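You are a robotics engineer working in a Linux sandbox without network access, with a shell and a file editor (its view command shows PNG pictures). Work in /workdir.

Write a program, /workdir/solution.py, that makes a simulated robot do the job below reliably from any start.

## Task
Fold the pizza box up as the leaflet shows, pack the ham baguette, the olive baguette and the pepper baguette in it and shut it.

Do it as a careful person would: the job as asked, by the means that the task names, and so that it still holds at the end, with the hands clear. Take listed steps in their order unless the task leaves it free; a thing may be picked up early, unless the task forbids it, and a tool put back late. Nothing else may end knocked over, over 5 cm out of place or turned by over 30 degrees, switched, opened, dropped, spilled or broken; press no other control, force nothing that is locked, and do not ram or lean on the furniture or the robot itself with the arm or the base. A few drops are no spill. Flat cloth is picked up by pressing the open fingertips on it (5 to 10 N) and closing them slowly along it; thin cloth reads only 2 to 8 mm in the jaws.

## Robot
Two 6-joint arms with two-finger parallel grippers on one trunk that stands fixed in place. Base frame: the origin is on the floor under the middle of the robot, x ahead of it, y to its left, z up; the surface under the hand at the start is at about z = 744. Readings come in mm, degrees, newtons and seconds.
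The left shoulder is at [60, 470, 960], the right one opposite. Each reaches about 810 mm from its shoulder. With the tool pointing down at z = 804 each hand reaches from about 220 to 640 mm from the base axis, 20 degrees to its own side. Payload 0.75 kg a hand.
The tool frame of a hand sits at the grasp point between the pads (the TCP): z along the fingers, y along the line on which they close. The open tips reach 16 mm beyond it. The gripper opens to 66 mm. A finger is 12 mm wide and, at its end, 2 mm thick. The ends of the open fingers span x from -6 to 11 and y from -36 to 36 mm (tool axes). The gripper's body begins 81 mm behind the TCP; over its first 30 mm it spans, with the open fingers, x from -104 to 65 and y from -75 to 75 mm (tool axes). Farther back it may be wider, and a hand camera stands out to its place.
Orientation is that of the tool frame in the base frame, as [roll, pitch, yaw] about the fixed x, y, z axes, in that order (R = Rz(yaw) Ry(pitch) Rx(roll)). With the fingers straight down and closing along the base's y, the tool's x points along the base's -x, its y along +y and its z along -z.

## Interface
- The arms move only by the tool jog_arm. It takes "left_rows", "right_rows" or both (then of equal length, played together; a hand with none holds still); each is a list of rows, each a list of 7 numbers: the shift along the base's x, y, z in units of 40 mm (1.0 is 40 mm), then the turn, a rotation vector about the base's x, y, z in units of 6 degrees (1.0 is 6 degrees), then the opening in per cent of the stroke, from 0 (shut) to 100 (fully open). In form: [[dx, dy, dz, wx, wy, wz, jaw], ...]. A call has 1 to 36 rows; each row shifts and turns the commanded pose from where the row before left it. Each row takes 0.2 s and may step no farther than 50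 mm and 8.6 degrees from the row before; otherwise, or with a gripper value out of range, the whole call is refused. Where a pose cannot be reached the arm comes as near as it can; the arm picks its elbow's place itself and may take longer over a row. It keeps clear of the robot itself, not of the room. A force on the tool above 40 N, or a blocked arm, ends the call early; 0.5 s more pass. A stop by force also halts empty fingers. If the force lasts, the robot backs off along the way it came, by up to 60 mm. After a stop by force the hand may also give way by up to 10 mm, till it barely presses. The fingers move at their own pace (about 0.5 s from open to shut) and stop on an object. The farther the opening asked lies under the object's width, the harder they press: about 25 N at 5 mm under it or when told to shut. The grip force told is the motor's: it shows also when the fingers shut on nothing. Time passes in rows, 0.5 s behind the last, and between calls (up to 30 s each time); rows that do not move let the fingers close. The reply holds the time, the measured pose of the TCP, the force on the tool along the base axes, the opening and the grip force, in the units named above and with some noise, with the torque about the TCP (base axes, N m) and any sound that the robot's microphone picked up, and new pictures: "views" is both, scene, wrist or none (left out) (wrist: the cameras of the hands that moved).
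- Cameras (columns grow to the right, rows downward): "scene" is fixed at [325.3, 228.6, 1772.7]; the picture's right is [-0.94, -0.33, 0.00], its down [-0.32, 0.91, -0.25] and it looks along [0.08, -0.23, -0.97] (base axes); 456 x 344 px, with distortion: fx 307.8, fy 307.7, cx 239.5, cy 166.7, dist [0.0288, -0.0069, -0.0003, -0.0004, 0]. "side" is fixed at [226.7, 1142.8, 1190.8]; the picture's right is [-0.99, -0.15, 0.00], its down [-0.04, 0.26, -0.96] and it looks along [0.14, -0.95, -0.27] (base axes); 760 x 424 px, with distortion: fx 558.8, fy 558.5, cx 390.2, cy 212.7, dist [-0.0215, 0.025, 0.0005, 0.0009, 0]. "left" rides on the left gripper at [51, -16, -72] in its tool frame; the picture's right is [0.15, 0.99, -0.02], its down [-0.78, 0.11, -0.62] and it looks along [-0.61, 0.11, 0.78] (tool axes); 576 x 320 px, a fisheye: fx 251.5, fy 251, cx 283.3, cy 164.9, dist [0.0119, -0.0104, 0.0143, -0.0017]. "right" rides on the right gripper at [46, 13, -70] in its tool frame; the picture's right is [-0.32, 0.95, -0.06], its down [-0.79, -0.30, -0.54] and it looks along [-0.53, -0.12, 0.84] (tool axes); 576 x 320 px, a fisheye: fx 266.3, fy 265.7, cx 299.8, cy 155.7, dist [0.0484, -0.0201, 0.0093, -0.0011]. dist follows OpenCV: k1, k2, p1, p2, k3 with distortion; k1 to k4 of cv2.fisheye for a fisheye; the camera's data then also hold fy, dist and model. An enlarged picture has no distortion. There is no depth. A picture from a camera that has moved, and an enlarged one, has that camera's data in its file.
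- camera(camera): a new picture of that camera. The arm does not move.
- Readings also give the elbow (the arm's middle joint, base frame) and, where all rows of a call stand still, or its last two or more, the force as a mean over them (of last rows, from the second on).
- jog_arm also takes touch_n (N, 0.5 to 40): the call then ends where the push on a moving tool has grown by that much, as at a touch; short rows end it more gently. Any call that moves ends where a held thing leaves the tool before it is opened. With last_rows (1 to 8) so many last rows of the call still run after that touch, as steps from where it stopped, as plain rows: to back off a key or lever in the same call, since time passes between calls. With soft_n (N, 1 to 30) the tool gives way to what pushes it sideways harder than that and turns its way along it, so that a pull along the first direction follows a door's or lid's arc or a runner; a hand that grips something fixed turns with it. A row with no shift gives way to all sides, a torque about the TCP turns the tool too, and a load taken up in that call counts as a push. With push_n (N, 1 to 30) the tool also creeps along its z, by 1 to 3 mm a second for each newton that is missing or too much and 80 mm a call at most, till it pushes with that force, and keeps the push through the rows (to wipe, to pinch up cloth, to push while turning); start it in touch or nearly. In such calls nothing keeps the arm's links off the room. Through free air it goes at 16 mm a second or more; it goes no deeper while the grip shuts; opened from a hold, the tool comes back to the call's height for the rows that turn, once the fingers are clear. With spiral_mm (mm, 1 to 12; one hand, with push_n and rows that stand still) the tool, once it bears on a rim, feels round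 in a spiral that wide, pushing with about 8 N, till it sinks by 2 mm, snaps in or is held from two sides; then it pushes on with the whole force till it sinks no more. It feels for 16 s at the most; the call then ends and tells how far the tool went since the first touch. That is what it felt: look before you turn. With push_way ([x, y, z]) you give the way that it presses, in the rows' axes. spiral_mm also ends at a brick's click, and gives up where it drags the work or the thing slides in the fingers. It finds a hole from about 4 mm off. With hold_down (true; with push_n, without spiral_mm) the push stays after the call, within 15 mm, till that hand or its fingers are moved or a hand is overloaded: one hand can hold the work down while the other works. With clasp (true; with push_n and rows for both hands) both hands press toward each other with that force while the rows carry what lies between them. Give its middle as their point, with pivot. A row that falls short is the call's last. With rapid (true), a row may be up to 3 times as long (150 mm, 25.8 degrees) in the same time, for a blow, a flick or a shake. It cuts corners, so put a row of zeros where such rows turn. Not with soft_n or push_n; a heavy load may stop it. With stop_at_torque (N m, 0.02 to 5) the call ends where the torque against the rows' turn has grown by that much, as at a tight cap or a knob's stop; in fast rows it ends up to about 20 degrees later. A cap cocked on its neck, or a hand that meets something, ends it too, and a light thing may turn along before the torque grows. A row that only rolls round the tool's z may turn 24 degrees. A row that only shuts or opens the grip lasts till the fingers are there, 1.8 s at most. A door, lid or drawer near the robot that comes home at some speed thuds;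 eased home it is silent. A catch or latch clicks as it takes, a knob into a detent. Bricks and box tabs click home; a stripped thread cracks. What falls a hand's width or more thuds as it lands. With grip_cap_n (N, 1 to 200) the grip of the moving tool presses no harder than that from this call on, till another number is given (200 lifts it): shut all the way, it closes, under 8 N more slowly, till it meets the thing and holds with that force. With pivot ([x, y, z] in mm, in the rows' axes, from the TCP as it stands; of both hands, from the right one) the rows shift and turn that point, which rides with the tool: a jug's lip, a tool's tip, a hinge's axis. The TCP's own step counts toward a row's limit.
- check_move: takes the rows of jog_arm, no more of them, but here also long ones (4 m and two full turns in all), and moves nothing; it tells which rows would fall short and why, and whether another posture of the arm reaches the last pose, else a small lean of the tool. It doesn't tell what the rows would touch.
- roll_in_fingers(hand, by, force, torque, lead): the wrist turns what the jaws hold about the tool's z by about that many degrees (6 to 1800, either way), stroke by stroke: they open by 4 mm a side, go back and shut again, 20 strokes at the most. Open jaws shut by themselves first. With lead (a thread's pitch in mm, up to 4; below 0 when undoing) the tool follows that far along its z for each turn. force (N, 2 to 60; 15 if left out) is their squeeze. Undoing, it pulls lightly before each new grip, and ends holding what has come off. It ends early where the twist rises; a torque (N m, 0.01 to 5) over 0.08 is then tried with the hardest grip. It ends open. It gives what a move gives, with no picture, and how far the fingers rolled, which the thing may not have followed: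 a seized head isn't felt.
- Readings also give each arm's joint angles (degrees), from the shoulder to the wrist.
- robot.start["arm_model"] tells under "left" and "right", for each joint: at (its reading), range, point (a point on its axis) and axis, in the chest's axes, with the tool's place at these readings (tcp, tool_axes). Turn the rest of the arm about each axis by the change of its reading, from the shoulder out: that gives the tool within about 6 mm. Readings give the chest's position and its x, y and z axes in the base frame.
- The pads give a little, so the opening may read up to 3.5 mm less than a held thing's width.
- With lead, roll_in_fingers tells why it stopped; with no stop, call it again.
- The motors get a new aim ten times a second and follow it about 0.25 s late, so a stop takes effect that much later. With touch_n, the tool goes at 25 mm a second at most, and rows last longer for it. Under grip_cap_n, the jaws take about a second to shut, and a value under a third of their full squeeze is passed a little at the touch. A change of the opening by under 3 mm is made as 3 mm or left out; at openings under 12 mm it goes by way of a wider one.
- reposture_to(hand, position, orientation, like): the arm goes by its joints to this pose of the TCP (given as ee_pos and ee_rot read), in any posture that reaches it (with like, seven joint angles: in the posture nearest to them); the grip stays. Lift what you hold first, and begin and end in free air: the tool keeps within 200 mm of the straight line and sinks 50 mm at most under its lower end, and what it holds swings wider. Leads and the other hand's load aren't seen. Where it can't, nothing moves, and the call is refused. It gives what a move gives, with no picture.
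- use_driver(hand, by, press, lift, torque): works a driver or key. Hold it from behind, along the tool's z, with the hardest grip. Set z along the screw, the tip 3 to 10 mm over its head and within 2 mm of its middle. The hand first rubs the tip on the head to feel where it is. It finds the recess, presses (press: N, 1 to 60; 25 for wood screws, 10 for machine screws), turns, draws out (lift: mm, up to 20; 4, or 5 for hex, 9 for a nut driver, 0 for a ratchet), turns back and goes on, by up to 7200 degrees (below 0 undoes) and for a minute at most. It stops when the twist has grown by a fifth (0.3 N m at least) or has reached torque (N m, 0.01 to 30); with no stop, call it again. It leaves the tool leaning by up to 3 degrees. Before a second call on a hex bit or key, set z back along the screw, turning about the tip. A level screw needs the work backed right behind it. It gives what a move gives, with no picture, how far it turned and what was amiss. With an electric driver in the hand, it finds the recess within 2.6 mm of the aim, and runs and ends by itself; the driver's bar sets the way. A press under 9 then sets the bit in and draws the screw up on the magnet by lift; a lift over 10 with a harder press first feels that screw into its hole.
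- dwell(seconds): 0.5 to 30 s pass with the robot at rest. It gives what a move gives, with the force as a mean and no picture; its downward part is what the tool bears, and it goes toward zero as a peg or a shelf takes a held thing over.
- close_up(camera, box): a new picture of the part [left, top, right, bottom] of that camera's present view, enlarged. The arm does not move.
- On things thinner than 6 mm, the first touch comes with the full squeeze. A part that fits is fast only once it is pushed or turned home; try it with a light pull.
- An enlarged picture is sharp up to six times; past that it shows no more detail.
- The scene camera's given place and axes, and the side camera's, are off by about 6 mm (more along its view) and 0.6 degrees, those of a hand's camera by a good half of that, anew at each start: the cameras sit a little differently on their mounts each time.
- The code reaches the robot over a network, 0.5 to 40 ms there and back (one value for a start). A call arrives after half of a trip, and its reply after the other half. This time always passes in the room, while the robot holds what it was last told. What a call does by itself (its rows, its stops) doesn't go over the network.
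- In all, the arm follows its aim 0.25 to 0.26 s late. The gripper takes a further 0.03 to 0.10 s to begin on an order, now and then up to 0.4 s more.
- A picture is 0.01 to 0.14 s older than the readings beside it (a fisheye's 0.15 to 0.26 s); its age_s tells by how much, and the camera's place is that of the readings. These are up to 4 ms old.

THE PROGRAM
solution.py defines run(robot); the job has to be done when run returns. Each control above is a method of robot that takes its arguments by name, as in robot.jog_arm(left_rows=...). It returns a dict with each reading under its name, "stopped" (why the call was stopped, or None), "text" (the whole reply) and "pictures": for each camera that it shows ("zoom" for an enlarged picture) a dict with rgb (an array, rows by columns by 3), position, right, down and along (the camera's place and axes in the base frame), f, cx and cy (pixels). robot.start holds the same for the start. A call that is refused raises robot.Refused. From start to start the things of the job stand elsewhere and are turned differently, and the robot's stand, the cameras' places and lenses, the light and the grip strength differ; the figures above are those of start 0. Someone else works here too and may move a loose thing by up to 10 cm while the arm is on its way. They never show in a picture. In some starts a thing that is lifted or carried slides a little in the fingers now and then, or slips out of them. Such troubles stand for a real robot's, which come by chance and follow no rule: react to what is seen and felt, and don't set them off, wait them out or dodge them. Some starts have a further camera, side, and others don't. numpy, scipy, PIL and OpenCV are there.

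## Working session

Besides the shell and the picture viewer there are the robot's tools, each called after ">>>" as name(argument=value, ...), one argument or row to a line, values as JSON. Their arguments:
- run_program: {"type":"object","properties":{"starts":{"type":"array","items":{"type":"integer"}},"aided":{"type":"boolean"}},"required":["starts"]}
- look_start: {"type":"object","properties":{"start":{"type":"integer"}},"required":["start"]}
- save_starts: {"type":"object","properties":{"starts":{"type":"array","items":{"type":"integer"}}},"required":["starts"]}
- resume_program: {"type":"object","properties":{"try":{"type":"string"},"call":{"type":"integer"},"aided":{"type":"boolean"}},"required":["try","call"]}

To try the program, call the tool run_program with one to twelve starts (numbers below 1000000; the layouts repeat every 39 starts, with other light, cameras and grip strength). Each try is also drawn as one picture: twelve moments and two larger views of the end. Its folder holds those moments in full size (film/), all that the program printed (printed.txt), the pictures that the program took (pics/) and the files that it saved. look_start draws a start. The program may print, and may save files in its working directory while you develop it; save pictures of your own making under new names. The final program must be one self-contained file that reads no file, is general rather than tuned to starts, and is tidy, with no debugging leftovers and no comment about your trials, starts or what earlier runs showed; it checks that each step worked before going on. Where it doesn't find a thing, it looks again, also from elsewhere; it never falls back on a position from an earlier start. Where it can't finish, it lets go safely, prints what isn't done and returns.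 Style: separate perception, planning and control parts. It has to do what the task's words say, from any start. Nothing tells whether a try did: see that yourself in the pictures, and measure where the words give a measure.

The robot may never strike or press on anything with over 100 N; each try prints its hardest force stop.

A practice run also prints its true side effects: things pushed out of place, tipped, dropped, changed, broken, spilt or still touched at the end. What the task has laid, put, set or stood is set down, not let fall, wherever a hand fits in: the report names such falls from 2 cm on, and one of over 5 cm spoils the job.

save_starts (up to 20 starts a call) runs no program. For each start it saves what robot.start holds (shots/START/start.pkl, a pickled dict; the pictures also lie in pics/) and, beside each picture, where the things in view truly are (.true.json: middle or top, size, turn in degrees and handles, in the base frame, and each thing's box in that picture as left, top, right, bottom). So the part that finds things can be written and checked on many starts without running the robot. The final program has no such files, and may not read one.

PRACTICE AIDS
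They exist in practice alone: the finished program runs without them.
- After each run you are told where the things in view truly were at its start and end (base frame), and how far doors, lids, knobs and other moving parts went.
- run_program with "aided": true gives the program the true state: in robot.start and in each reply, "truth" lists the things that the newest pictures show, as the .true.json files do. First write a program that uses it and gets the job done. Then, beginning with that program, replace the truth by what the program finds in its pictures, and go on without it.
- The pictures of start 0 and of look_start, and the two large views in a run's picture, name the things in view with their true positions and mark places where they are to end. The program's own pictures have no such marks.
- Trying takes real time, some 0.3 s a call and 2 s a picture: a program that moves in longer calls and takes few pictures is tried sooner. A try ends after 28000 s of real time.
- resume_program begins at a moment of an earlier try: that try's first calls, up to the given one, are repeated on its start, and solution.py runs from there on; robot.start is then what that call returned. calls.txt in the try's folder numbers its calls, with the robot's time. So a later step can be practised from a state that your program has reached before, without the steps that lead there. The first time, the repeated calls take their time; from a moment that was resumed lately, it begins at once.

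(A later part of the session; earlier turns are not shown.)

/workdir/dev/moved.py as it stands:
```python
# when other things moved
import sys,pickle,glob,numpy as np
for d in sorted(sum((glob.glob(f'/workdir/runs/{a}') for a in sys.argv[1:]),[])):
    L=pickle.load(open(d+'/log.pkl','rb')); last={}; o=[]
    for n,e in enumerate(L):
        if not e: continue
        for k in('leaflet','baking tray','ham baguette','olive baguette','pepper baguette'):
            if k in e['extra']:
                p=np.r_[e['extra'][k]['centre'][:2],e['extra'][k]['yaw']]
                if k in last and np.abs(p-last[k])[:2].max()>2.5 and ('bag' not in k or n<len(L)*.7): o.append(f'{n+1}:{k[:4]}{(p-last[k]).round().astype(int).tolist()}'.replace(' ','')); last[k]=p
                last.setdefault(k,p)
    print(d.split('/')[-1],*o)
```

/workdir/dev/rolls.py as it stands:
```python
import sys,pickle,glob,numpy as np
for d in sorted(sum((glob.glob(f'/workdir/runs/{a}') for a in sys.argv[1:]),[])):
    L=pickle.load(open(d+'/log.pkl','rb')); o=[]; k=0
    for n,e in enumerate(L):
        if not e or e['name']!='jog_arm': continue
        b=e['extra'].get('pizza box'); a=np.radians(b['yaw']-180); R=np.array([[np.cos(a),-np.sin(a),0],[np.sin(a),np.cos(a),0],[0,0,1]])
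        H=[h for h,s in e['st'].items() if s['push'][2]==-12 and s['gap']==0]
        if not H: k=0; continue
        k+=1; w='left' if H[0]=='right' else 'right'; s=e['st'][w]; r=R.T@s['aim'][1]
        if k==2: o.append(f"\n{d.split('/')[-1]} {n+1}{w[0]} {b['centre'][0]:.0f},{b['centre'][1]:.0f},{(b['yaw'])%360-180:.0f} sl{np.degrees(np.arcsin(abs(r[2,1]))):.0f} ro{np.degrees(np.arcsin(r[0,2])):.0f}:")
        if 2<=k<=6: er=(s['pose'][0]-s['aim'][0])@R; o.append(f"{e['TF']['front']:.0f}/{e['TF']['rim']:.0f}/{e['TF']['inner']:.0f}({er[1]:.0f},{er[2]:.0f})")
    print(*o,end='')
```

>>> run_program(
  starts=[34,43,6,76,1,2,3,5],
  aided=true,
)

```text
start 34: the program ran to its end; ended at 1036 s after 535 calls; force stops 0; side effects: none; picture: runs/055_start34/film.png
truly, at the start (base frame, mm): pizza box middle [299.0, -111.0, 751.0], turned 175.0 degrees; ham baguette middle [402.0, 290.0, 763.0], turned 97.0 degrees; pizza box inside top [299.0, -113.0, 752.0], turned 175.0 degrees; olive baguette middle [325.0, 283.0, 763.0], turned -91.0 degrees; pepper baguette middle [256.0, 281.0, 763.0], turned -100.0 degrees; pizza box left side middle [414.0, -121.0, 751.0], turned to 0.0 degrees (shut 90.0, open 0.0); pizza box front wall middle [310.0, 9.0, 751.0], turned to -0.0 degrees (shut 90.0, open 0.0); pizza box left front ear middle [425.0, 1.0, 751.0], turned to -0.0 degrees (shut 90.0, open 0.0); pizza box wall top middle [312.0, 37.0, 751.0], turned to -0.0 degrees (shut 90.0, open 0.0); leaflet middle [571.0, -124.0, 882.0], turned -95.0 degrees; pizza box inner wall middle [315.0, 63.0, 751.0], turned to 0.0 degrees (shut 90.0, open 0.0); baking tray middle [321.0, 273.0, 754.0], turned -88.0 degrees; pizza box back wall middle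 [288.0, -231.0, 751.0], turned to -0.0 degrees (shut 90.0, open 0.0); pizza box right side middle [184.0, -101.0, 751.0], turned to 0.0 degrees (shut 90.0, open 0.0); pizza box left back ear middle [403.0, -241.0, 751.0], turned to 0.0 degrees (shut 90.0, open 0.0); pizza box right front ear middle [195.0, 21.0, 751.0], turned to -0.0 degrees (shut 90.0, open 0.0)
truly, at the end (base frame, mm): pizza box middle [354.0, -85.0, 751.0], turned -163.0 degrees; ham baguette middle [402.0, 290.0, 763.0], turned 97.0 degrees; pizza box inside top [355.0, -87.0, 752.0], turned -163.0 degrees; olive baguette middle [325.0, 283.0, 763.0], turned -91.0 degrees; pepper baguette middle [256.0, 281.0, 763.0], turned -100.0 degrees; pizza box lid flap middle [442.0, -369.0, 901.0], turned to -0.3 degrees (shut 90.0, open 0.0); pizza box right lid wing middle [324.0, -304.0, 850.0], turned to 70.6 degrees (shut 90.0, open 0.0); pizza box lid middle [416.0, -284.0, 834.0], turned to 1.4 degrees (shut 90.0, open 0.0); pizza box left lid wing middle [503.0, -249.0, 850.0], turned to 70.1 degrees (shut 90.0, open 0.0); baking tray middle [321.0, 273.0, 754.0], turned -88.0 degrees; pizza box back wall middle [388.0, -196.0, 765.0], turned to 35.7 degrees (shut 90.0, open 0.0); pizza box right back ear middle [320.0, -195.0, 775.0], turned to 87.0 degrees (shut 90.0, open 0.0); pizza box left back ear middle [444.0, -156.0, 775.0], turned to 87.6 degrees (shut 90.0, open 0.0); leaflet middle [577.0, -128.0, 882.0], turned -94.0 degrees; pizza box right side middle [266.0, -112.0, 775.0], turned to 88.9 degrees (shut 90.0, open 0.0); pizza box left side middle [442.0, -58.0, 775.0], turned to 89.6 degrees (shut 90.0, open 0.0)
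truly, parts that move: pizza box left side turns from 90 (shut) to 0 (open) degrees: 0 at the start, 0 to 147.5 on the way, 89.6 at the end; pizza box front wall turns from 90 (shut) to 0 (open) degrees: -0 at the start, -0 to 91.3 on the way, 89.5 at the end; pizza box left front ear turns from 90 (shut) to 0 (open) degrees: -0 at the start, -31.1 to 138.4 on the way, 89.6 at the end; pizza box wall top turns from 90 (shut) to 0 (open) degrees: -0 at the start, -0 to 98.3 on the way, 79.6 at the end; pizza box inner wall turns from 90 (shut) to 0 (open) degrees: 0 at the start, 0 to 109.6 on the way, 99.4 at the end; pizza box back wall turns from 90 (shut) to 0 (open) degrees: -0 at the start, -0.4 to 88.2 on the way, 35.7 at the end; pizza box right side turns from 90 (shut) to 0 (open) degrees: 0 at the start, 0 to 151.3 on the way, 88.9 at the end; pizza box left back ear turns from 90 (shut) to 0 (open) degrees: 0 at the start, -31 to 149.9 on the way, 87.6 at the end

start 43: the program ran to its end; ended at 310 s after 134 calls; force stops 0; side effects: none; picture: runs/055_start43/film.png
truly, at the start (base frame, mm): pizza box middle [298.0, -197.0, 744.0], turned 168.0 degrees; ham baguette middle [547.0, -14.0, 756.0], turned 32.0 degrees; pizza box inside top [298.0, -199.0, 745.0], turned 168.0 degrees; olive baguette middle [473.0, 127.0, 756.0], turned -156.0 degrees; pepper baguette middle [509.0, 58.0, 756.0], turned -173.0 degrees; pizza box left back ear middle [386.0, -339.0, 744.0], turned to 0.0 degrees (shut 90.0, open 0.0); pizza box left side middle [411.0, -221.0, 744.0], turned to 0.0 degrees (shut 90.0, open 0.0); pizza box back wall middle [273.0, -315.0, 744.0], turned to -0.0 degrees (shut 90.0, open 0.0); pizza box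 left lid wing middle [352.0, -453.0, 744.0], turned to 0.0 degrees (shut 90.0, open 0.0); leaflet middle [602.0, -463.0, 875.0], turned -108.0 degrees; pizza box lid middle [249.0, -428.0, 744.0], turned to 0.0 degrees (shut 90.0, open 0.0); pizza box left front ear middle [436.0, -101.0, 744.0], turned to -0.0 degrees (shut 90.0, open 0.0); pizza box inner wall middle [334.0, -26.0, 744.0], turned to 0.0 degrees (shut 90.0, open 0.0); pizza box wall top middle [328.0, -52.0, 744.0], turned to -0.0 degrees (shut 90.0, open 0.0); pizza box front wall middle [323.0, -79.0, 744.0], turned to -0.0 degrees (shut 90.0, open 0.0); pizza box right back ear middle [160.0, -291.0, 744.0], turned to 0.0 degrees (shut 90.0, open 0.0)
truly, at the end (base frame, mm): pizza box middle [297.0, -198.0, 744.0], turned 168.0 degrees; ham baguette middle [547.0, -14.0, 756.0], turned 32.0 degrees; pizza box inside top [297.0, -200.0, 745.0], turned 168.0 degrees; olive baguette middle [473.0, 127.0, 756.0], turned -156.0 degrees; pepper baguette middle [509.0, 58.0, 756.0], turned -173.0 degrees; pizza box left back ear middle [378.0, -333.0, 769.0], turned to -37.8 degrees (shut 90.0, open 0.0); leaflet middle [602.0, -463.0, 875.0], turned -108.0 degrees; pizza box left lid wing middle [351.0, -455.0, 744.0], turned to 0.0 degrees (shut 90.0, open 0.0); pizza box left side middle [386.0, -217.0, 768.0], turned to 92.8 degrees (shut 90.0, open 0.0); pizza box back wall middle [272.0, -316.0, 744.0], turned to -0.0 degrees (shut 90.0, open 0.0); pizza box lid middle [248.0, -429.0, 744.0], turned to 0.0 degrees (shut 90.0, open 0.0); pizza box lid flap middle [225.0, -538.0, 744.0], turned to 0.0 degrees (shut 90.0, open 0.0); pizza box left front ear middle [428.0, -107.0, 769.0], turned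 to -37.8 degrees (shut 90.0, open 0.0); pizza box right lid wing middle [144.0, -410.0, 744.0], turned to 0.0 degrees (shut 90.0, open 0.0); pizza box right back ear middle [159.0, -292.0, 744.0], turned to 0.0 degrees (shut 90.0, open 0.0); pizza box right side middle [184.0, -174.0, 744.0], turned to 0.0 degrees (shut 90.0, open 0.0)
truly, parts that move: pizza box left back ear turns from 90 (shut) to 0 (open) degrees: 0 at the start, -71.3 to 0 on the way, -37.8 at the end; pizza box left side turns from 90 (shut) to 0 (open) degrees: 0 at the start, 0 to 158.6 on the way, 92.8 at the end; pizza box back wall turns from 90 (shut) to 0 (open) degrees: -0 at the start, -0 to -0 on the way, -0 at the end; pizza box left lid wing turns from 90 (shut) to 0 (open) degrees: 0 at the start, 0 to 0 on the way, 0 at the end; pizza box lid turns from 90 (shut) to 0 (open) degrees: 0 at the start, 0 to 0 on the way, 0 at the end; pizza box left front ear turns from 90 (shut) to 0 (open) degrees: -0 at the start, -71.4 to -0 on the way, -37.8 at the end; pizza box inner wall turns from 90 (shut) to 0 (open) degrees: 0 at the start, 0 to 0 on the way, -0 at the end; pizza box wall top turns from 90 (shut) to 0 (open) degrees: -0 at the start, -0 to -0 on the way, -0 at the end

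start 6: the program ran to its end; ended at 941 s after 494 calls; force stops 0; side effects: none; picture: runs/055_start6/film.png
truly, at the start (base frame, mm): pizza box middle [344.0, -140.0, 734.0], turned 115.0 degrees; ham baguette middle [537.0, 272.0, 746.0], turned -157.0 degrees; pizza box inside top [343.0, -141.0, 735.0], turned 115.0 degrees; olive baguette middle [598.0, 202.0, 746.0], turned 46.0 degrees; pepper baguette middle [463.0, 323.0, 746.0], turned -145.0 degrees; pizza box right side middle [295.0, -36.0, 734.0], turned to 0.0 degrees (shut 90.0, open 0.0); pizza box right back ear middle [186.0, -87.0, 734.0], turned to 0.0 degrees (shut 90.0, open 0.0); baking tray middle [534.0, 260.0, 738.0], turned 41.0 degrees; pizza box right front ear middle [406.0, 16.0, 734.0], turned to -0.0 degrees (shut 90.0, open 0.0); pizza box back wall middle [235.0, -192.0, 734.0], turned to -0.0 degrees (shut 90.0, open 0.0); pizza box front wall middle [454.0, -89.0, 734.0], turned to -0.0 degrees (shut 90.0, open 0.0); pizza box wall top middle [478.0, -78.0, 734.0], turned to -0.0 degrees (shut 90.0, open 0.0); pizza box inner wall middle [503.0, -66.0, 734.0], turned to 0.0 degrees (shut 90.0, open 0.0); pizza box left side middle [393.0, -245.0, 734.0], turned to 0.0 degrees (shut 90.0, open 0.0); pizza box left back ear middle [284.0, -296.0, 734.0], turned to 0.0 degrees (shut 90.0, open 0.0); pizza box lid middle [130.0, -240.0, 734.0], turned to 0.0 degrees (shut 90.0, open 0.0)
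truly, at the end (base frame, mm): pizza box middle [379.0, 80.0, 734.0], turned 162.0 degrees; ham baguette middle [537.0, 272.0, 746.0], turned -157.0 degrees; pizza box inside top [379.0, 79.0, 735.0], turned 162.0 degrees; olive baguette middle [598.0, 202.0, 746.0], turned 46.0 degrees; pepper baguette middle [463.0, 323.0, 746.0], turned -145.0 degrees; pizza box lid flap middle [288.0, -207.0, 879.0], turned to -0.3 degrees (shut 90.0, open 0.0); pizza box left lid wing middle [407.0, -141.0, 831.0], turned to 70.9 degrees (shut 90.0, open 0.0); pizza box wall top middle [407.0, 169.0, 783.0], turned to 79.9 degrees (shut 90.0, open 0.0); baking tray middle [534.0, 260.0, 738.0], turned 41.0 degrees; pizza box right front ear middle [347.0, 188.0, 759.0], turned to 89.6 degrees (shut 90.0, open 0.0); pizza box front wall middle [408.0, 172.0, 758.0], turned to 89.5 degrees (shut 90.0, open 0.0); pizza box inner wall middle [406.0, 166.0, 760.0], turned to 99.2 degrees (shut 90.0, open 0.0); pizza box lid middle [316.0, -121.0, 815.0], turned to -0.6 degrees (shut 90.0, open 0.0); pizza box left front ear middle [467.0, 150.0, 758.0], turned to 89.6 degrees (shut 90.0, open 0.0); leaflet middle [684.0, -239.0, 865.0], turned -124.0 degrees; pizza box right lid wing middle [238.0, -88.0, 832.0], turned to 98.5 degrees (shut 90.0, open 0.0)
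truly, parts that move: pizza box right side turns from 90 (shut) to 0 (open) degrees: 0 at the start, 0 to 146.3 on the way, 88.7 at the end; pizza box right back ear turns from 90 (shut) to 0 (open) degrees: 0 at the start, -27.9 to 151.1 on the way, 88.4 at the end; pizza box right front ear turns from 90 (shut) to 0 (open) degrees: -0 at the start, -27.9 to 131.5 on the way, 89.6 at the end; pizza box back wall turns from 90 (shut) to 0 (open) degrees: -0 at the start, -0.4 to 88.9 on the way, 35.7 at the end; pizza box front wall turns from 90 (shut) to 0 (open) degrees: -0 at the start, -0 to 90.9 on the way, 89.5 at the end; pizza box wall top turns from 90 (shut) to 0 (open) degrees: -0 at the start, -0 to 98.7 on the way, 79.9 at the end; pizza box inner wall turns from 90 (shut) to 0 (open) degrees: 0 at the start, 0 to 109.2 on the way, 99.2 at the end; pizza box left side turns from 90 (shut) to 0 (open) degrees: 0 at the start, 0 to 144.1 on the way, 89.1 at the end

start 76: the program ran to its end; ended at 1133 s after 581 calls; force stops 0; side effects: none; picture: runs/055_start76/film.png
truly, at the start (base frame, mm): pizza box middle [338.0, -238.0, 747.0], turned 172.0 degrees; ham baguette middle [436.0, 68.0, 759.0], turned -115.0 degrees; pizza box inside top [338.0, -239.0, 749.0], turned 172.0 degrees; olive baguette middle [362.0, 94.0, 759.0], turned 70.0 degrees; pepper baguette middle [513.0, 49.0, 759.0], turned 75.0 degrees; baking tray middle [430.0, 76.0, 751.0], turned -114.0 degrees; pizza box inner wall middle [364.0, -65.0, 747.0], turned to 0.0 degrees (shut 90.0, open 0.0); pizza box wall top middle [360.0, -91.0, 747.0], turned to -0.0 degrees (shut 90.0, open 0.0); pizza box front wall middle [356.0, -118.0, 747.0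], turned to -0.0 degrees (shut 90.0, open 0.0); pizza box right front ear middle [242.0, -100.0, 747.0], turned to -0.0 degrees (shut 90.0, open 0.0); pizza box left front ear middle [470.0, -134.0, 747.0], turned to -0.0 degrees (shut 90.0, open 0.0); pizza box left side middle [453.0, -255.0, 747.0], turned to 0.0 degrees (shut 90.0, open 0.0); pizza box right side middle [224.0, -221.0, 747.0], turned to 0.0 degrees (shut 90.0, open 0.0); pizza box back wall middle [320.0, -357.0, 747.0], turned to -0.0 degrees (shut 90.0, open 0.0); pizza box left back ear middle [435.0, -374.0, 747.0], turned to 0.0 degrees (shut 90.0, open 0.0); pizza box right back ear middle [206.0, -340.0, 747.0], turned to 0.0 degrees (shut 90.0, open 0.0)
truly, at the end (base frame, mm): pizza box middle [317.0, -111.0, 747.0], turned 177.0 degrees; ham baguette middle [312.0, -59.0, 758.0], turned -179.0 degrees; pizza box inside top [317.0, -113.0, 749.0], turned 177.0 degrees; olive baguette middle [316.0, -117.0, 758.0], turned 0.0 degrees; pepper baguette middle [317.0, -174.0, 758.0], turned -179.0 degrees; leaflet middle [641.0, -392.0, 879.0], turned -106.0 degrees; pizza box left back ear middle [376.0, -208.0, 772.0], turned to 89.6 degrees (shut 90.0, open 0.0); pizza box back wall middle [312.0, -208.0, 772.0], turned to 89.9 degrees (shut 90.0, open 0.0); pizza box right back ear middle [247.0, -200.0, 772.0], turned to 89.6 degrees (shut 90.0, open 0.0); pizza box left lid wing middle [401.0, -118.0, 775.0], turned to 98.4 degrees (shut 90.0, open 0.0); pizza box lid middle [317.0, -116.0, 794.0], turned to 91.3 degrees (shut 90.0, open 0.0); pizza box left side middle [409.0, -117.0, 772.0], turned to 89.8 degrees (shut 90.0, open 0.0); pizza box right lid wing middle [233.0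, -108.0, 775.0], turned to 98.1 degrees (shut 90.0, open 0.0); baking tray middle [431.0, 76.0, 751.0], turned -114.0 degrees; pizza box right side middle [226.0, -106.0, 772.0], turned to 89.3 degrees (shut 90.0, open 0.0)
truly, parts that move: pizza box inner wall turns from 90 (shut) to 0 (open) degrees: 0 at the start, 0 to 109 on the way, 99.1 at the end; pizza box wall top turns from 90 (shut) to 0 (open) degrees: -0 at the start, -0.1 to 98.7 on the way, 80 at the end; pizza box front wall turns from 90 (shut) to 0 (open) degrees: -0 at the start, -0 to 91 on the way, 89.5 at the end; pizza box right front ear turns from 90 (shut) to 0 (open) degrees: -0 at the start, -23.4 to 141 on the way, 89.6 at the end; pizza box left front ear turns from 90 (shut) to 0 (open) degrees: -0 at the start, -68.7 to 129.5 on the way, 89.6 at the end; pizza box left side turns from 90 (shut) to 0 (open) degrees: 0 at the start, 0 to 157.9 on the way, 89.8 at the end; pizza box right side turns from 90 (shut) to 0 (open) degrees: 0 at the start, 0 to 144.5 on the way, 89.3 at the end; pizza box back wall turns from 90 (shut) to 0 (open) degrees: -0 at the start, -0.4 to 90.5 on the way, 89.9 at the end

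start 1: the program ran to its end; ended at 1016 s after 538 calls; force stops 0; side effects: none; picture: runs/055_start1/film.png
truly, at the start (base frame, mm): pizza box middle [316.0, -106.0, 736.0], turned 173.0 degrees; ham baguette middle [402.0, 273.0, 748.0], turned 20.0 degrees; pizza box inside top [316.0, -108.0, 737.0], turned 173.0 degrees; olive baguette middle [368.0, 328.0, 748.0], turned -162.0 degrees; pepper baguette middle [380.0, 410.0, 748.0], turned -164.0 degrees; pizza box front wall middle [331.0, 14.0, 736.0], turned to -0.0 degrees (shut 90.0, open 0.0); pizza box wall top middle [335.0, 41.0, 736.0], turned to -0.0 degrees (shut 90.0, open 0.0); pizza box right front ear middle [217.0, 30.0, 736.0], turned to -0.0 degrees (shut 90.0, open 0.0); pizza box inner wall middle [338.0, 67.0, 736.0], turned to 0.0 degrees (shut 90.0, open 0.0); pizza box right side middle [201.0, -92.0, 736.0], turned to 0.0 degrees (shut 90.0, open 0.0); pizza box left front ear middle [446.0, 1.0, 736.0], turned to -0.0 degrees (shut 90.0, open 0.0); pizza box left side middle [431.0, -121.0, 736.0], turned to 0.0 degrees (shut 90.0, open 0.0); baking tray middle [382.0, 333.0, 739.0], turned -168.0 degrees; pizza box back wall middle [301.0, -226.0, 736.0], turned to -0.0 degrees (shut 90.0, open 0.0); pizza box right back ear middle [187.0, -211.0, 736.0], turned to 0.0 degrees (shut 90.0, open 0.0); pizza box left back ear middle [416.0, -240.0, 736.0], turned to 0.0 degrees (shut 90.0, open 0.0)
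truly, at the end (base frame, mm): pizza box middle [376.0, 3.0, 736.0], turned -178.0 degrees; ham baguette middle [375.0, 54.0, 747.0], turned 2.0 degrees; pizza box inside top [376.0, 2.0, 737.0], turned -178.0 degrees; olive baguette middle [371.0, 0.0, 747.0], turned -178.0 degrees; pepper baguette middle [375.0, -62.0, 747.0], turned -178.0 degrees; baking tray middle [382.0, 333.0, 739.0], turned -168.0 degrees; pizza box wall top middle [373.0, 97.0, 784.0], turned to 78.5 degrees (shut 90.0, open 0.0); pizza box front wall middle [373.0, 100.0, 760.0], turned to 89.5 degrees (shut 90.0, open 0.0); pizza box left front ear middle [436.0, 99.0, 760.0], turned to 89.6 degrees (shut 90.0, open 0.0); pizza box inner wall middle [373.0, 93.0, 761.0], turned to 100.5 degrees (shut 90.0, open 0.0); pizza box lid flap middle [373.0, 89.0, 764.0], turned to 86.9 degrees (shut 90.0, open 0.0); pizza box back wall middle [378.0, -94.0, 760.0], turned to 87.4 degrees (shut 90.0, open 0.0); pizza box left back ear middle [443.0, -88.0, 760.0], turned to 89.7 degrees (shut 90.0, open 0.0); pizza box right front ear middle [310.0, 95.0, 760.0], turned to 89.6 degrees (shut 90.0, open 0.0); pizza box right back ear middle [313.0, -92.0, 760.0], turned to 89.5 degrees (shut 90.0, open 0.0)
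truly, parts that move: pizza box front wall turns from 90 (shut) to 0 (open) degrees: -0 at the start, -0 to 91.2 on the way, 89.5 at the end; pizza box wall top turns from 90 (shut) to 0 (open) degrees: -0 at the start, -0 to 97.7 on the way, 78.5 at the end; pizza box right front ear turns from 90 (shut) to 0 (open) degrees: -0 at the start, -24.6 to 138.9 on the way, 89.6 at the end; pizza box inner wall turns from 90 (shut) to 0 (open) degrees: 0 at the start, 0 to 108.4 on the way, 100.5 at the end; pizza box right side turns from 90 (shut) to 0 (open) degrees: 0 at the start, 0 to 144.9 on the way, 89.2 at the end; pizza box left front ear turns from 90 (shut) to 0 (open) degrees: -0 at the start, -71.4 to 144.3 on the way, 89.6 at the end; pizza box left side turns from 90 (shut) to 0 (open) degrees: 0 at the start, 0 to 158.7 on the way, 89.2 at the end; pizza box back wall turns from 90 (shut) to 0 (open) degrees: -0 at the start, -0 to 90.5 on the way, 87.4 at the end

start 2: the program ran to its end; ended at 939 s after 488 calls; force stops 0; side effects: none; picture: runs/055_start2/film.png
truly, at the start (base frame, mm): pizza box middle [328.0, -239.0, 738.0], turned -167.0 degrees; ham baguette middle [331.0, 166.0, 751.0], turned -102.0 degrees; pizza box inside top [329.0, -240.0, 740.0], turned -167.0 degrees; olive baguette middle [502.0, 186.0, 751.0], turned 55.0 degrees; pepper baguette middle [402.0, 175.0, 751.0], turned -90.0 degrees; baking tray middle [416.0, 171.0, 742.0], turned 85.0 degrees; pizza box front wall middle [302.0, -121.0, 738.0], turned to -0.0 degrees (shut 90.0, open 0.0); pizza box wall top middle [296.0, -94.0, 738.0], turned to -0.0 degrees (shut 90.0, open 0.0); pizza box inner wall middle [290.0, -68.0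, 738.0], turned to 0.0 degrees (shut 90.0, open 0.0); pizza box left front ear middle [414.0, -94.0, 738.0], turned to -0.0 degrees (shut 90.0, open 0.0); pizza box left side middle [441.0, -213.0, 738.0], turned to 0.0 degrees (shut 90.0, open 0.0); pizza box right front ear middle [189.0, -145.0, 738.0], turned to -0.0 degrees (shut 90.0, open 0.0); pizza box right side middle [215.0, -264.0, 738.0], turned to 0.0 degrees (shut 90.0, open 0.0); pizza box back wall middle [355.0, -356.0, 738.0], turned to -0.0 degrees (shut 90.0, open 0.0); pizza box left back ear middle [467.0, -330.0, 738.0], turned to 0.0 degrees (shut 90.0, open 0.0); pizza box right back ear middle [242.0, -381.0, 738.0], turned to 0.0 degrees (shut 90.0, open 0.0)
truly, at the end (base frame, mm): pizza box middle [326.0, -52.0, 738.0], turned 173.0 degrees; ham baguette middle [334.0, 3.0, 751.0], turned 171.0 degrees; pizza box inside top [325.0, -54.0, 740.0], turned 173.0 degrees; olive baguette middle [325.0, -52.0, 751.0], turned -11.0 degrees; pepper baguette middle [316.0, -116.0, 751.0], turned -9.0 degrees; pizza box left back ear middle [378.0, -153.0, 763.0], turned to 89.5 degrees (shut 90.0, open 0.0); leaflet middle [707.0, -283.0, 870.0], turned -89.0 degrees; baking tray middle [421.0, 170.0, 742.0], turned 85.0 degrees; pizza box back wall middle [313.0, -149.0, 763.0], turned to 88.9 degrees (shut 90.0, open 0.0); pizza box right back ear middle [249.0, -137.0, 763.0], turned to 89.5 degrees (shut 90.0, open 0.0); pizza box left lid wing middle [409.0, -66.0, 766.0], turned to 97.5 degrees (shut 90.0, open 0.0); pizza box left side middle [417.0, -64.0, 763.0], turned to 89.5 degrees (shut 90.0, open 0.0); pizza box lid middle [325.0, -58.0, 784.0], turned to 92.4 degrees (shut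 90.0, open 0.0); pizza box wall top middle [338.0, 40.0, 787.0], turned to 79.3 degrees (shut 90.0, open 0.0)
truly, parts that move: pizza box front wall turns from 90 (shut) to 0 (open) degrees: -0 at the start, -0 to 90.6 on the way, 89.5 at the end; pizza box wall top turns from 90 (shut) to 0 (open) degrees: -0 at the start, -0 to 97.9 on the way, 79.3 at the end; pizza box inner wall turns from 90 (shut) to 0 (open) degrees: 0 at the start, 0 to 108.8 on the way, 99.7 at the end; pizza box left front ear turns from 90 (shut) to 0 (open) degrees: -0 at the start, -33.8 to 144.1 on the way, 89.6 at the end; pizza box left side turns from 90 (shut) to 0 (open) degrees: 0 at the start, 0 to 148.2 on the way, 89.5 at the end; pizza box right front ear turns from 90 (shut) to 0 (open) degrees: -0 at the start, -27.5 to 130 on the way, 89.6 at the end; pizza box right side turns from 90 (shut) to 0 (open) degrees: 0 at the start, 0 to 146 on the way, 89.3 at the end; pizza box back wall turns from 90 (shut) to 0 (open) degrees: -0 at the start, -0.4 to 90.5 on the way, 88.9 at the end

start 3: the program ran to its end; ended at 843 s after 511 calls; force stops 0; side effects: none; picture: runs/055_start3/film.png
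truly, at the start (base frame, mm): pizza box middle [358.0, -150.0, 744.0], turned 175.0 degrees; ham baguette middle [456.0, 314.0, 756.0], turned -34.0 degrees; pizza box inside top [358.0, -152.0, 746.0], turned 175.0 degrees; olive baguette middle [437.0, 244.0, 756.0], turned 160.0 degrees; pepper baguette middle [410.0, 180.0, 756.0], turned 158.0 degrees; baking tray middle [445.0, 249.0, 748.0], turned 162.0 degrees; pizza box front wall middle [368.0, -30.0, 744.0], turned to -0.0 degrees (shut 90.0, open 0.0); pizza box wall top middle [371.0, -3.0, 744.0], turned to -0.0 degrees (shut 90.0, open 0.0); pizza box inner wall middle [373.0, 24.0, 744.0], turned to 0.0 degrees (shut 90.0, open 0.0); pizza box right front ear middle [253.0, -18.0, 744.0], turned to -0.0 degrees (shut 90.0, open 0.0); pizza box right side middle [243.0, -140.0, 744.0], turned to 0.0 degrees (shut 90.0, open 0.0); pizza box left front ear middle [484.0, -38.0, 744.0], turned to -0.0 degrees (shut 90.0, open 0.0); pizza box left side middle [473.0, -160.0, 744.0], turned to 0.0 degrees (shut 90.0, open 0.0); pizza box back wall middle [348.0, -270.0, 744.0], turned to -0.0 degrees (shut 90.0, open 0.0); pizza box right back ear middle [233.0, -260.0, 744.0], turned to 0.0 degrees (shut 90.0, open 0.0); pizza box left back ear middle [463.0, -280.0, 744.0], turned to 0.0 degrees (shut 90.0, open 0.0)
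truly, at the end (base frame, mm): pizza box middle [346.0, -45.0, 744.0], turned 172.0 degrees; ham baguette middle [359.0, 8.0, 756.0], turned -9.0 degrees; pizza box inside top [345.0, -47.0, 746.0], turned 172.0 degrees; olive baguette middle [437.0, 242.0, 756.0], turned 160.0 degrees; pepper baguette middle [410.0, 178.0, 756.0], turned 158.0 degrees; pizza box lid flap middle [305.0, -334.0, 890.0], turned to 52.9 degrees (shut 90.0, open 0.0); pizza box left lid wing middle [400.0, -261.0, 838.0], turned to 99.8 degrees (shut 90.0, open 0.0); pizza box lid middle [316.0, -257.0, 821.0], turned to -1.0 degrees (shut 90.0, open 0.0); pizza box right lid wing middle [231.0, -237.0, 839.0], turned to 89.0 degrees (shut 90.0, open 0.0); baking tray middle [445.0, 247.0, 748.0], turned 161.0 degrees; pizza box left back ear middle [397.0, -147.0, 769.0], turned to 89.2 degrees (shut 90.0, open 0.0); pizza box back wall middle [329.0, -161.0, 758.0], turned to 34.0 degrees (shut 90.0, open 0.0); pizza box right back ear middle [268.0, -132.0, 769.0], turned to 83.4 degrees (shut 90.0, open 0.0); pizza box left side middle [437.0, -58.0, 769.0], turned to 89.2 degrees (shut 90.0, open 0.0); pizza box wall top middle [358.0, 47.0, 793.0], turned to 79.7 degrees (shut 90.0, open 0.0); pizza box front wall middle [359.0, 50.0, 769.0], turned to 89.5 degrees (shut 90.0, open 0.0)
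truly, parts that move: pizza box front wall turns from 90 (shut) to 0 (open) degrees: -0 at the start, -0 to 90.8 on the way, 89.5 at the end; pizza box wall top turns from 90 (shut) to 0 (open) degrees: -0 at the start, -0 to 98 on the way, 79.7 at the end; pizza box inner wall turns from 90 (shut) to 0 (open) degrees: 0 at the start, 0 to 109.2 on the way, 99.3 at the end; pizza box right front ear turns from 90 (shut) to 0 (open) degrees: -0 at the start, -46.5 to 137.9 on the way, 89.6 at the end; pizza box right side turns from 90 (shut) to 0 (open) degrees: 0 at the start, 0 to 151.4 on the way, 88.7 at the end; pizza box left front ear turns from 90 (shut) to 0 (open) degrees: -0 at the start, -73.2 to 141.1 on the way, 89.6 at the end; pizza box left side turns from 90 (shut) to 0 (open) degrees: 0 at the start, 0 to 159.2 on the way, 89.2 at the end; pizza box back wall turns from 90 (shut) to 0 (open) degrees: -0 at the start, -0.1 to 89.7 on the way, 34 at the end

start 5: the program ran to its end; ended at 922 s after 503 calls; force stops 0; side effects: none; picture: runs/055_start5/film.png
truly, at the start (base frame, mm): pizza box middle [447.0, -172.0, 747.0], turned -170.0 degrees; ham baguette middle [390.0, 225.0, 760.0], turned -121.0 degrees; pizza box inside top [447.0, -174.0, 748.0], turned -170.0 degrees; olive baguette middle [353.0, 300.0, 760.0], turned -146.0 degrees; pepper baguette middle [445.0, 162.0, 760.0], turned 53.0 degrees; baking tray middle [399.0, 220.0, 751.0], turned -148.0 degrees; pizza box right front ear middle [312.0, -71.0, 747.0], turned to -0.0 degrees (shut 90.0, open 0.0); pizza box front wall middle [426.0, -53.0, 747.0], turned to -0.0 degrees (shut 90.0, open 0.0); pizza box wall top middle [421.0, -26.0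, 747.0], turned to -0.0 degrees (shut 90.0, open 0.0); pizza box right side middle [333.0, -192.0, 747.0], turned to 0.0 degrees (shut 90.0, open 0.0); pizza box inner wall middle [417.0, 0.0, 747.0], turned to 0.0 degrees (shut 90.0, open 0.0); pizza box left front ear middle [540.0, -31.0, 747.0], turned to -0.0 degrees (shut 90.0, open 0.0); pizza box right back ear middle [354.0, -310.0, 747.0], turned to 0.0 degrees (shut 90.0, open 0.0); pizza box left side middle [561.0, -152.0, 747.0], turned to 0.0 degrees (shut 90.0, open 0.0); pizza box back wall middle [468.0, -291.0, 747.0], turned to -0.0 degrees (shut 90.0, open 0.0); pizza box left back ear middle [581.0, -270.0, 747.0], turned to 0.0 degrees (shut 90.0, open 0.0)
truly, at the end (base frame, mm): pizza box middle [348.0, -69.0, 747.0], turned 174.0 degrees; ham baguette middle [390.0, 225.0, 760.0], turned -121.0 degrees; pizza box inside top [348.0, -70.0, 748.0], turned 174.0 degrees; olive baguette middle [353.0, 300.0, 760.0], turned -146.0 degrees; pepper baguette middle [445.0, 162.0, 760.0], turned 53.0 degrees; pizza box lid flap middle [320.0, -348.0, 916.0], turned to -0.8 degrees (shut 90.0, open 0.0); pizza box left lid wing middle [422.0, -268.0, 853.0], turned to 70.7 degrees (shut 90.0, open 0.0); pizza box lid middle [328.0, -269.0, 838.0], turned to 10.5 degrees (shut 90.0, open 0.0); pizza box right lid wing middle [236.0, -250.0, 853.0], turned to 70.6 degrees (shut 90.0, open 0.0); baking tray middle [399.0, 220.0, 751.0], turned -148.0 degrees; pizza box left back ear middle [403.0, -171.0, 771.0], turned to 83.5 degrees (shut 90.0, open 0.0); pizza box back wall middle [336.0, -185.0, 760.0], turned to 34.1 degrees (shut 90.0, open 0.0); pizza box right back ear middle [273.0, -158.0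, 771.0], turned to 83.4 degrees (shut 90.0, open 0.0); pizza box left side middle [439.0, -78.0, 771.0], turned to 88.7 degrees (shut 90.0, open 0.0); pizza box wall top middle [357.0, 24.0, 795.0], turned to 79.6 degrees (shut 90.0, open 0.0); leaflet middle [733.0, -146.0, 878.0], turned -86.0 degrees
truly, parts that move: pizza box right front ear turns from 90 (shut) to 0 (open) degrees: -0 at the start, -61.9 to 139.3 on the way, 89.7 at the end; pizza box front wall turns from 90 (shut) to 0 (open) degrees: -0 at the start, -0 to 90.6 on the way, 89.5 at the end; pizza box wall top turns from 90 (shut) to 0 (open) degrees: -0 at the start, -0 to 98.5 on the way, 79.6 at the end; pizza box right side turns from 90 (shut) to 0 (open) degrees: 0 at the start, 0 to 155.9 on the way, 88.6 at the end; pizza box inner wall turns from 90 (shut) to 0 (open) degrees: 0 at the start, 0 to 109.1 on the way, 99.4 at the end; pizza box left front ear turns from 90 (shut) to 0 (open) degrees: -0 at the start, -72.9 to 128.5 on the way, 89.6 at the end; pizza box right back ear turns from 90 (shut) to 0 (open) degrees: 0 at the start, -61.9 to 134 on the way, 83.4 at the end; pizza box left side turns from 90 (shut) to 0 (open) degrees: 0 at the start, 0 to 159.1 on the way, 88.7 at the end
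```

```bash
cd /workdir && sed -i "s/if float(m\[3\])>3.5 and abs/if float(m[3])>3.5 and not('wing' in m[1] and float(m[4])>125) and not(m[1] in('flap','far wing','near wing') and 'shut' in name) and abs/; s/if l.startswith('=='): w=l.split();/if l.startswith('=='): name=l; w=l.split();/" sum && ./sum '055*' | cut -c1-500; python3 dev/moved.py '055*'; python3 dev/rolls.py '055*'; echo; for r in runs/055_*; do echo -n "$r: "; sed -n '/creasing the wings/,/turning the flap/p' $r/out.txt | grep " set " | awk '{for(i=1;i<=NF;i++) if($i~/^[LR]w=/) printf "%s ",$i; printf "(%s %s) ", $(NF-2),$(NF-1)}'; echo; done
```

```text
055_start1 DONE
055_start2 DONE
055_start3
  [325 creasing wings] back 25/36(60);
  [391 packing ham] noroom; !the box, the leaflet and the three baguettes; noroom; !the box, the leaflet and the three baguettes; noroom; !the box, the leaflet and the three baguettes; noroom; !the box, the leaflet and the three baguettes; noroom; !the box, the leaflet and the three baguettes; noroom; !the box, the leaflet and the three baguettes; noroom; !the box, the leaflet and the three baguettes; noroom; !the box, the leaflet and the three baguettes; noroom; !the box, the leaflet and the th
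055_start34
  [0 finding things] 6:l0/0;
  [52 raising sides] !the hands find no room;
  [237 turning back ears] !a pose is out of reach;
  [401 creasing wings] NOT DONE (it does not come right).
055_start43
  [53 raising sides] !the hands find no room; NOT DONE (it does not come right).
055_start5
  [360 creasing wings] NOT DONE (it does not come right).
055_start6
  [327 creasing wings] NOT DONE (it does not come right).
055_start76
  [350 creasing wings] near wing 72/96(5); DONE
055_start1
055_start2 400:baki[5,-1,0]
055_start3
055_start34 249:leaf[6,-4,1]
055_start43
055_start5
055_start6 494:leaf[7,8,0]
055_start76

055_start1 207l 366,-96,2 sl28 ro0: 91/23/8(1,-2) 91/42/10(2,-3) 91/61/9(-0,-2) 87/76/11(-1,-1) 86/95/12(-0,-4)
055_start2 209l 346,-116,20 sl20 ro-12: 91/14/9(1,-1) 91/14/9(1,-1) 91/33/11(1,-0) 91/46/10(0,2) 91/51/10(-1,1)
055_start3 182l 317,-100,6 sl28 ro-12: 88/35/5(-1,-2) 91/46/7(1,-3) 91/61/10(1,-2) 89/78/9(-2,-1) 86/95/10(0,-2)
055_start34 209l 325,-96,-3 sl28 ro-0: 91/14/11(1,-0) 91/15/11(1,-1) 91/32/11(3,-1) 91/36/11(1,-2) 91/51/10(-0,1)
055_start5 232l 345,-122,13 sl28 ro-12: 90/15/5(2,0) 90/15/5(2,-0) 90/15/5(2,-0) 90/17/6(1,-1) 91/36/10(3,-4)
055_start6 176l 370,-113,-28 sl36 ro11: 91/15/11(3,-1) 91/15/10(2,0) 91/15/10(2,1) 91/16/11(2,1) 91/17/11(0,0)
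055_start76 222l 289,-143,4 sl28 ro-12: 91/14/10(1,-1) 91/34/11(2,-2) 91/52/10(0,-1) 90/64/9(-2,1) 87/93/9(-1,-3)
runs/055_start1: Rw=70 (w10 g0) Lw=167 (w9 g4) Rw=162 (w10 g4) 
runs/055_start2: Rw=158 (w10 g6) Lw=165 (w9 g4) 
runs/055_start3: Rw=156 (w11 g4) Lw=170 (w9 g3) 
runs/055_start34: Rw=71 (w9 g0) (w9 g0) (w10 g0) (w10 g0) (w9 g0) (w10 g0) (w10 g0) (w10 g0) 
runs/055_start43: 
runs/055_start5: Lw=71 (w9 g0) (w10 g0) (w10 g0) (w10 g0) (w9 g0) (w10 g0) (w10 g0) (w9 g0) 
runs/055_start6: Rw=70 (w10 g0) (w10 g0) Rw=168 (w8 g5) Lw=71 (w10 g0) (w10 g0) (w10 g0) (w10 g0) (w10 g0) 
runs/055_start76: Rw=145 (w11 g7) Rw=155 (w13 g2) Lw=167 (w10 g3) Rw=158 (w13 g3) 
```

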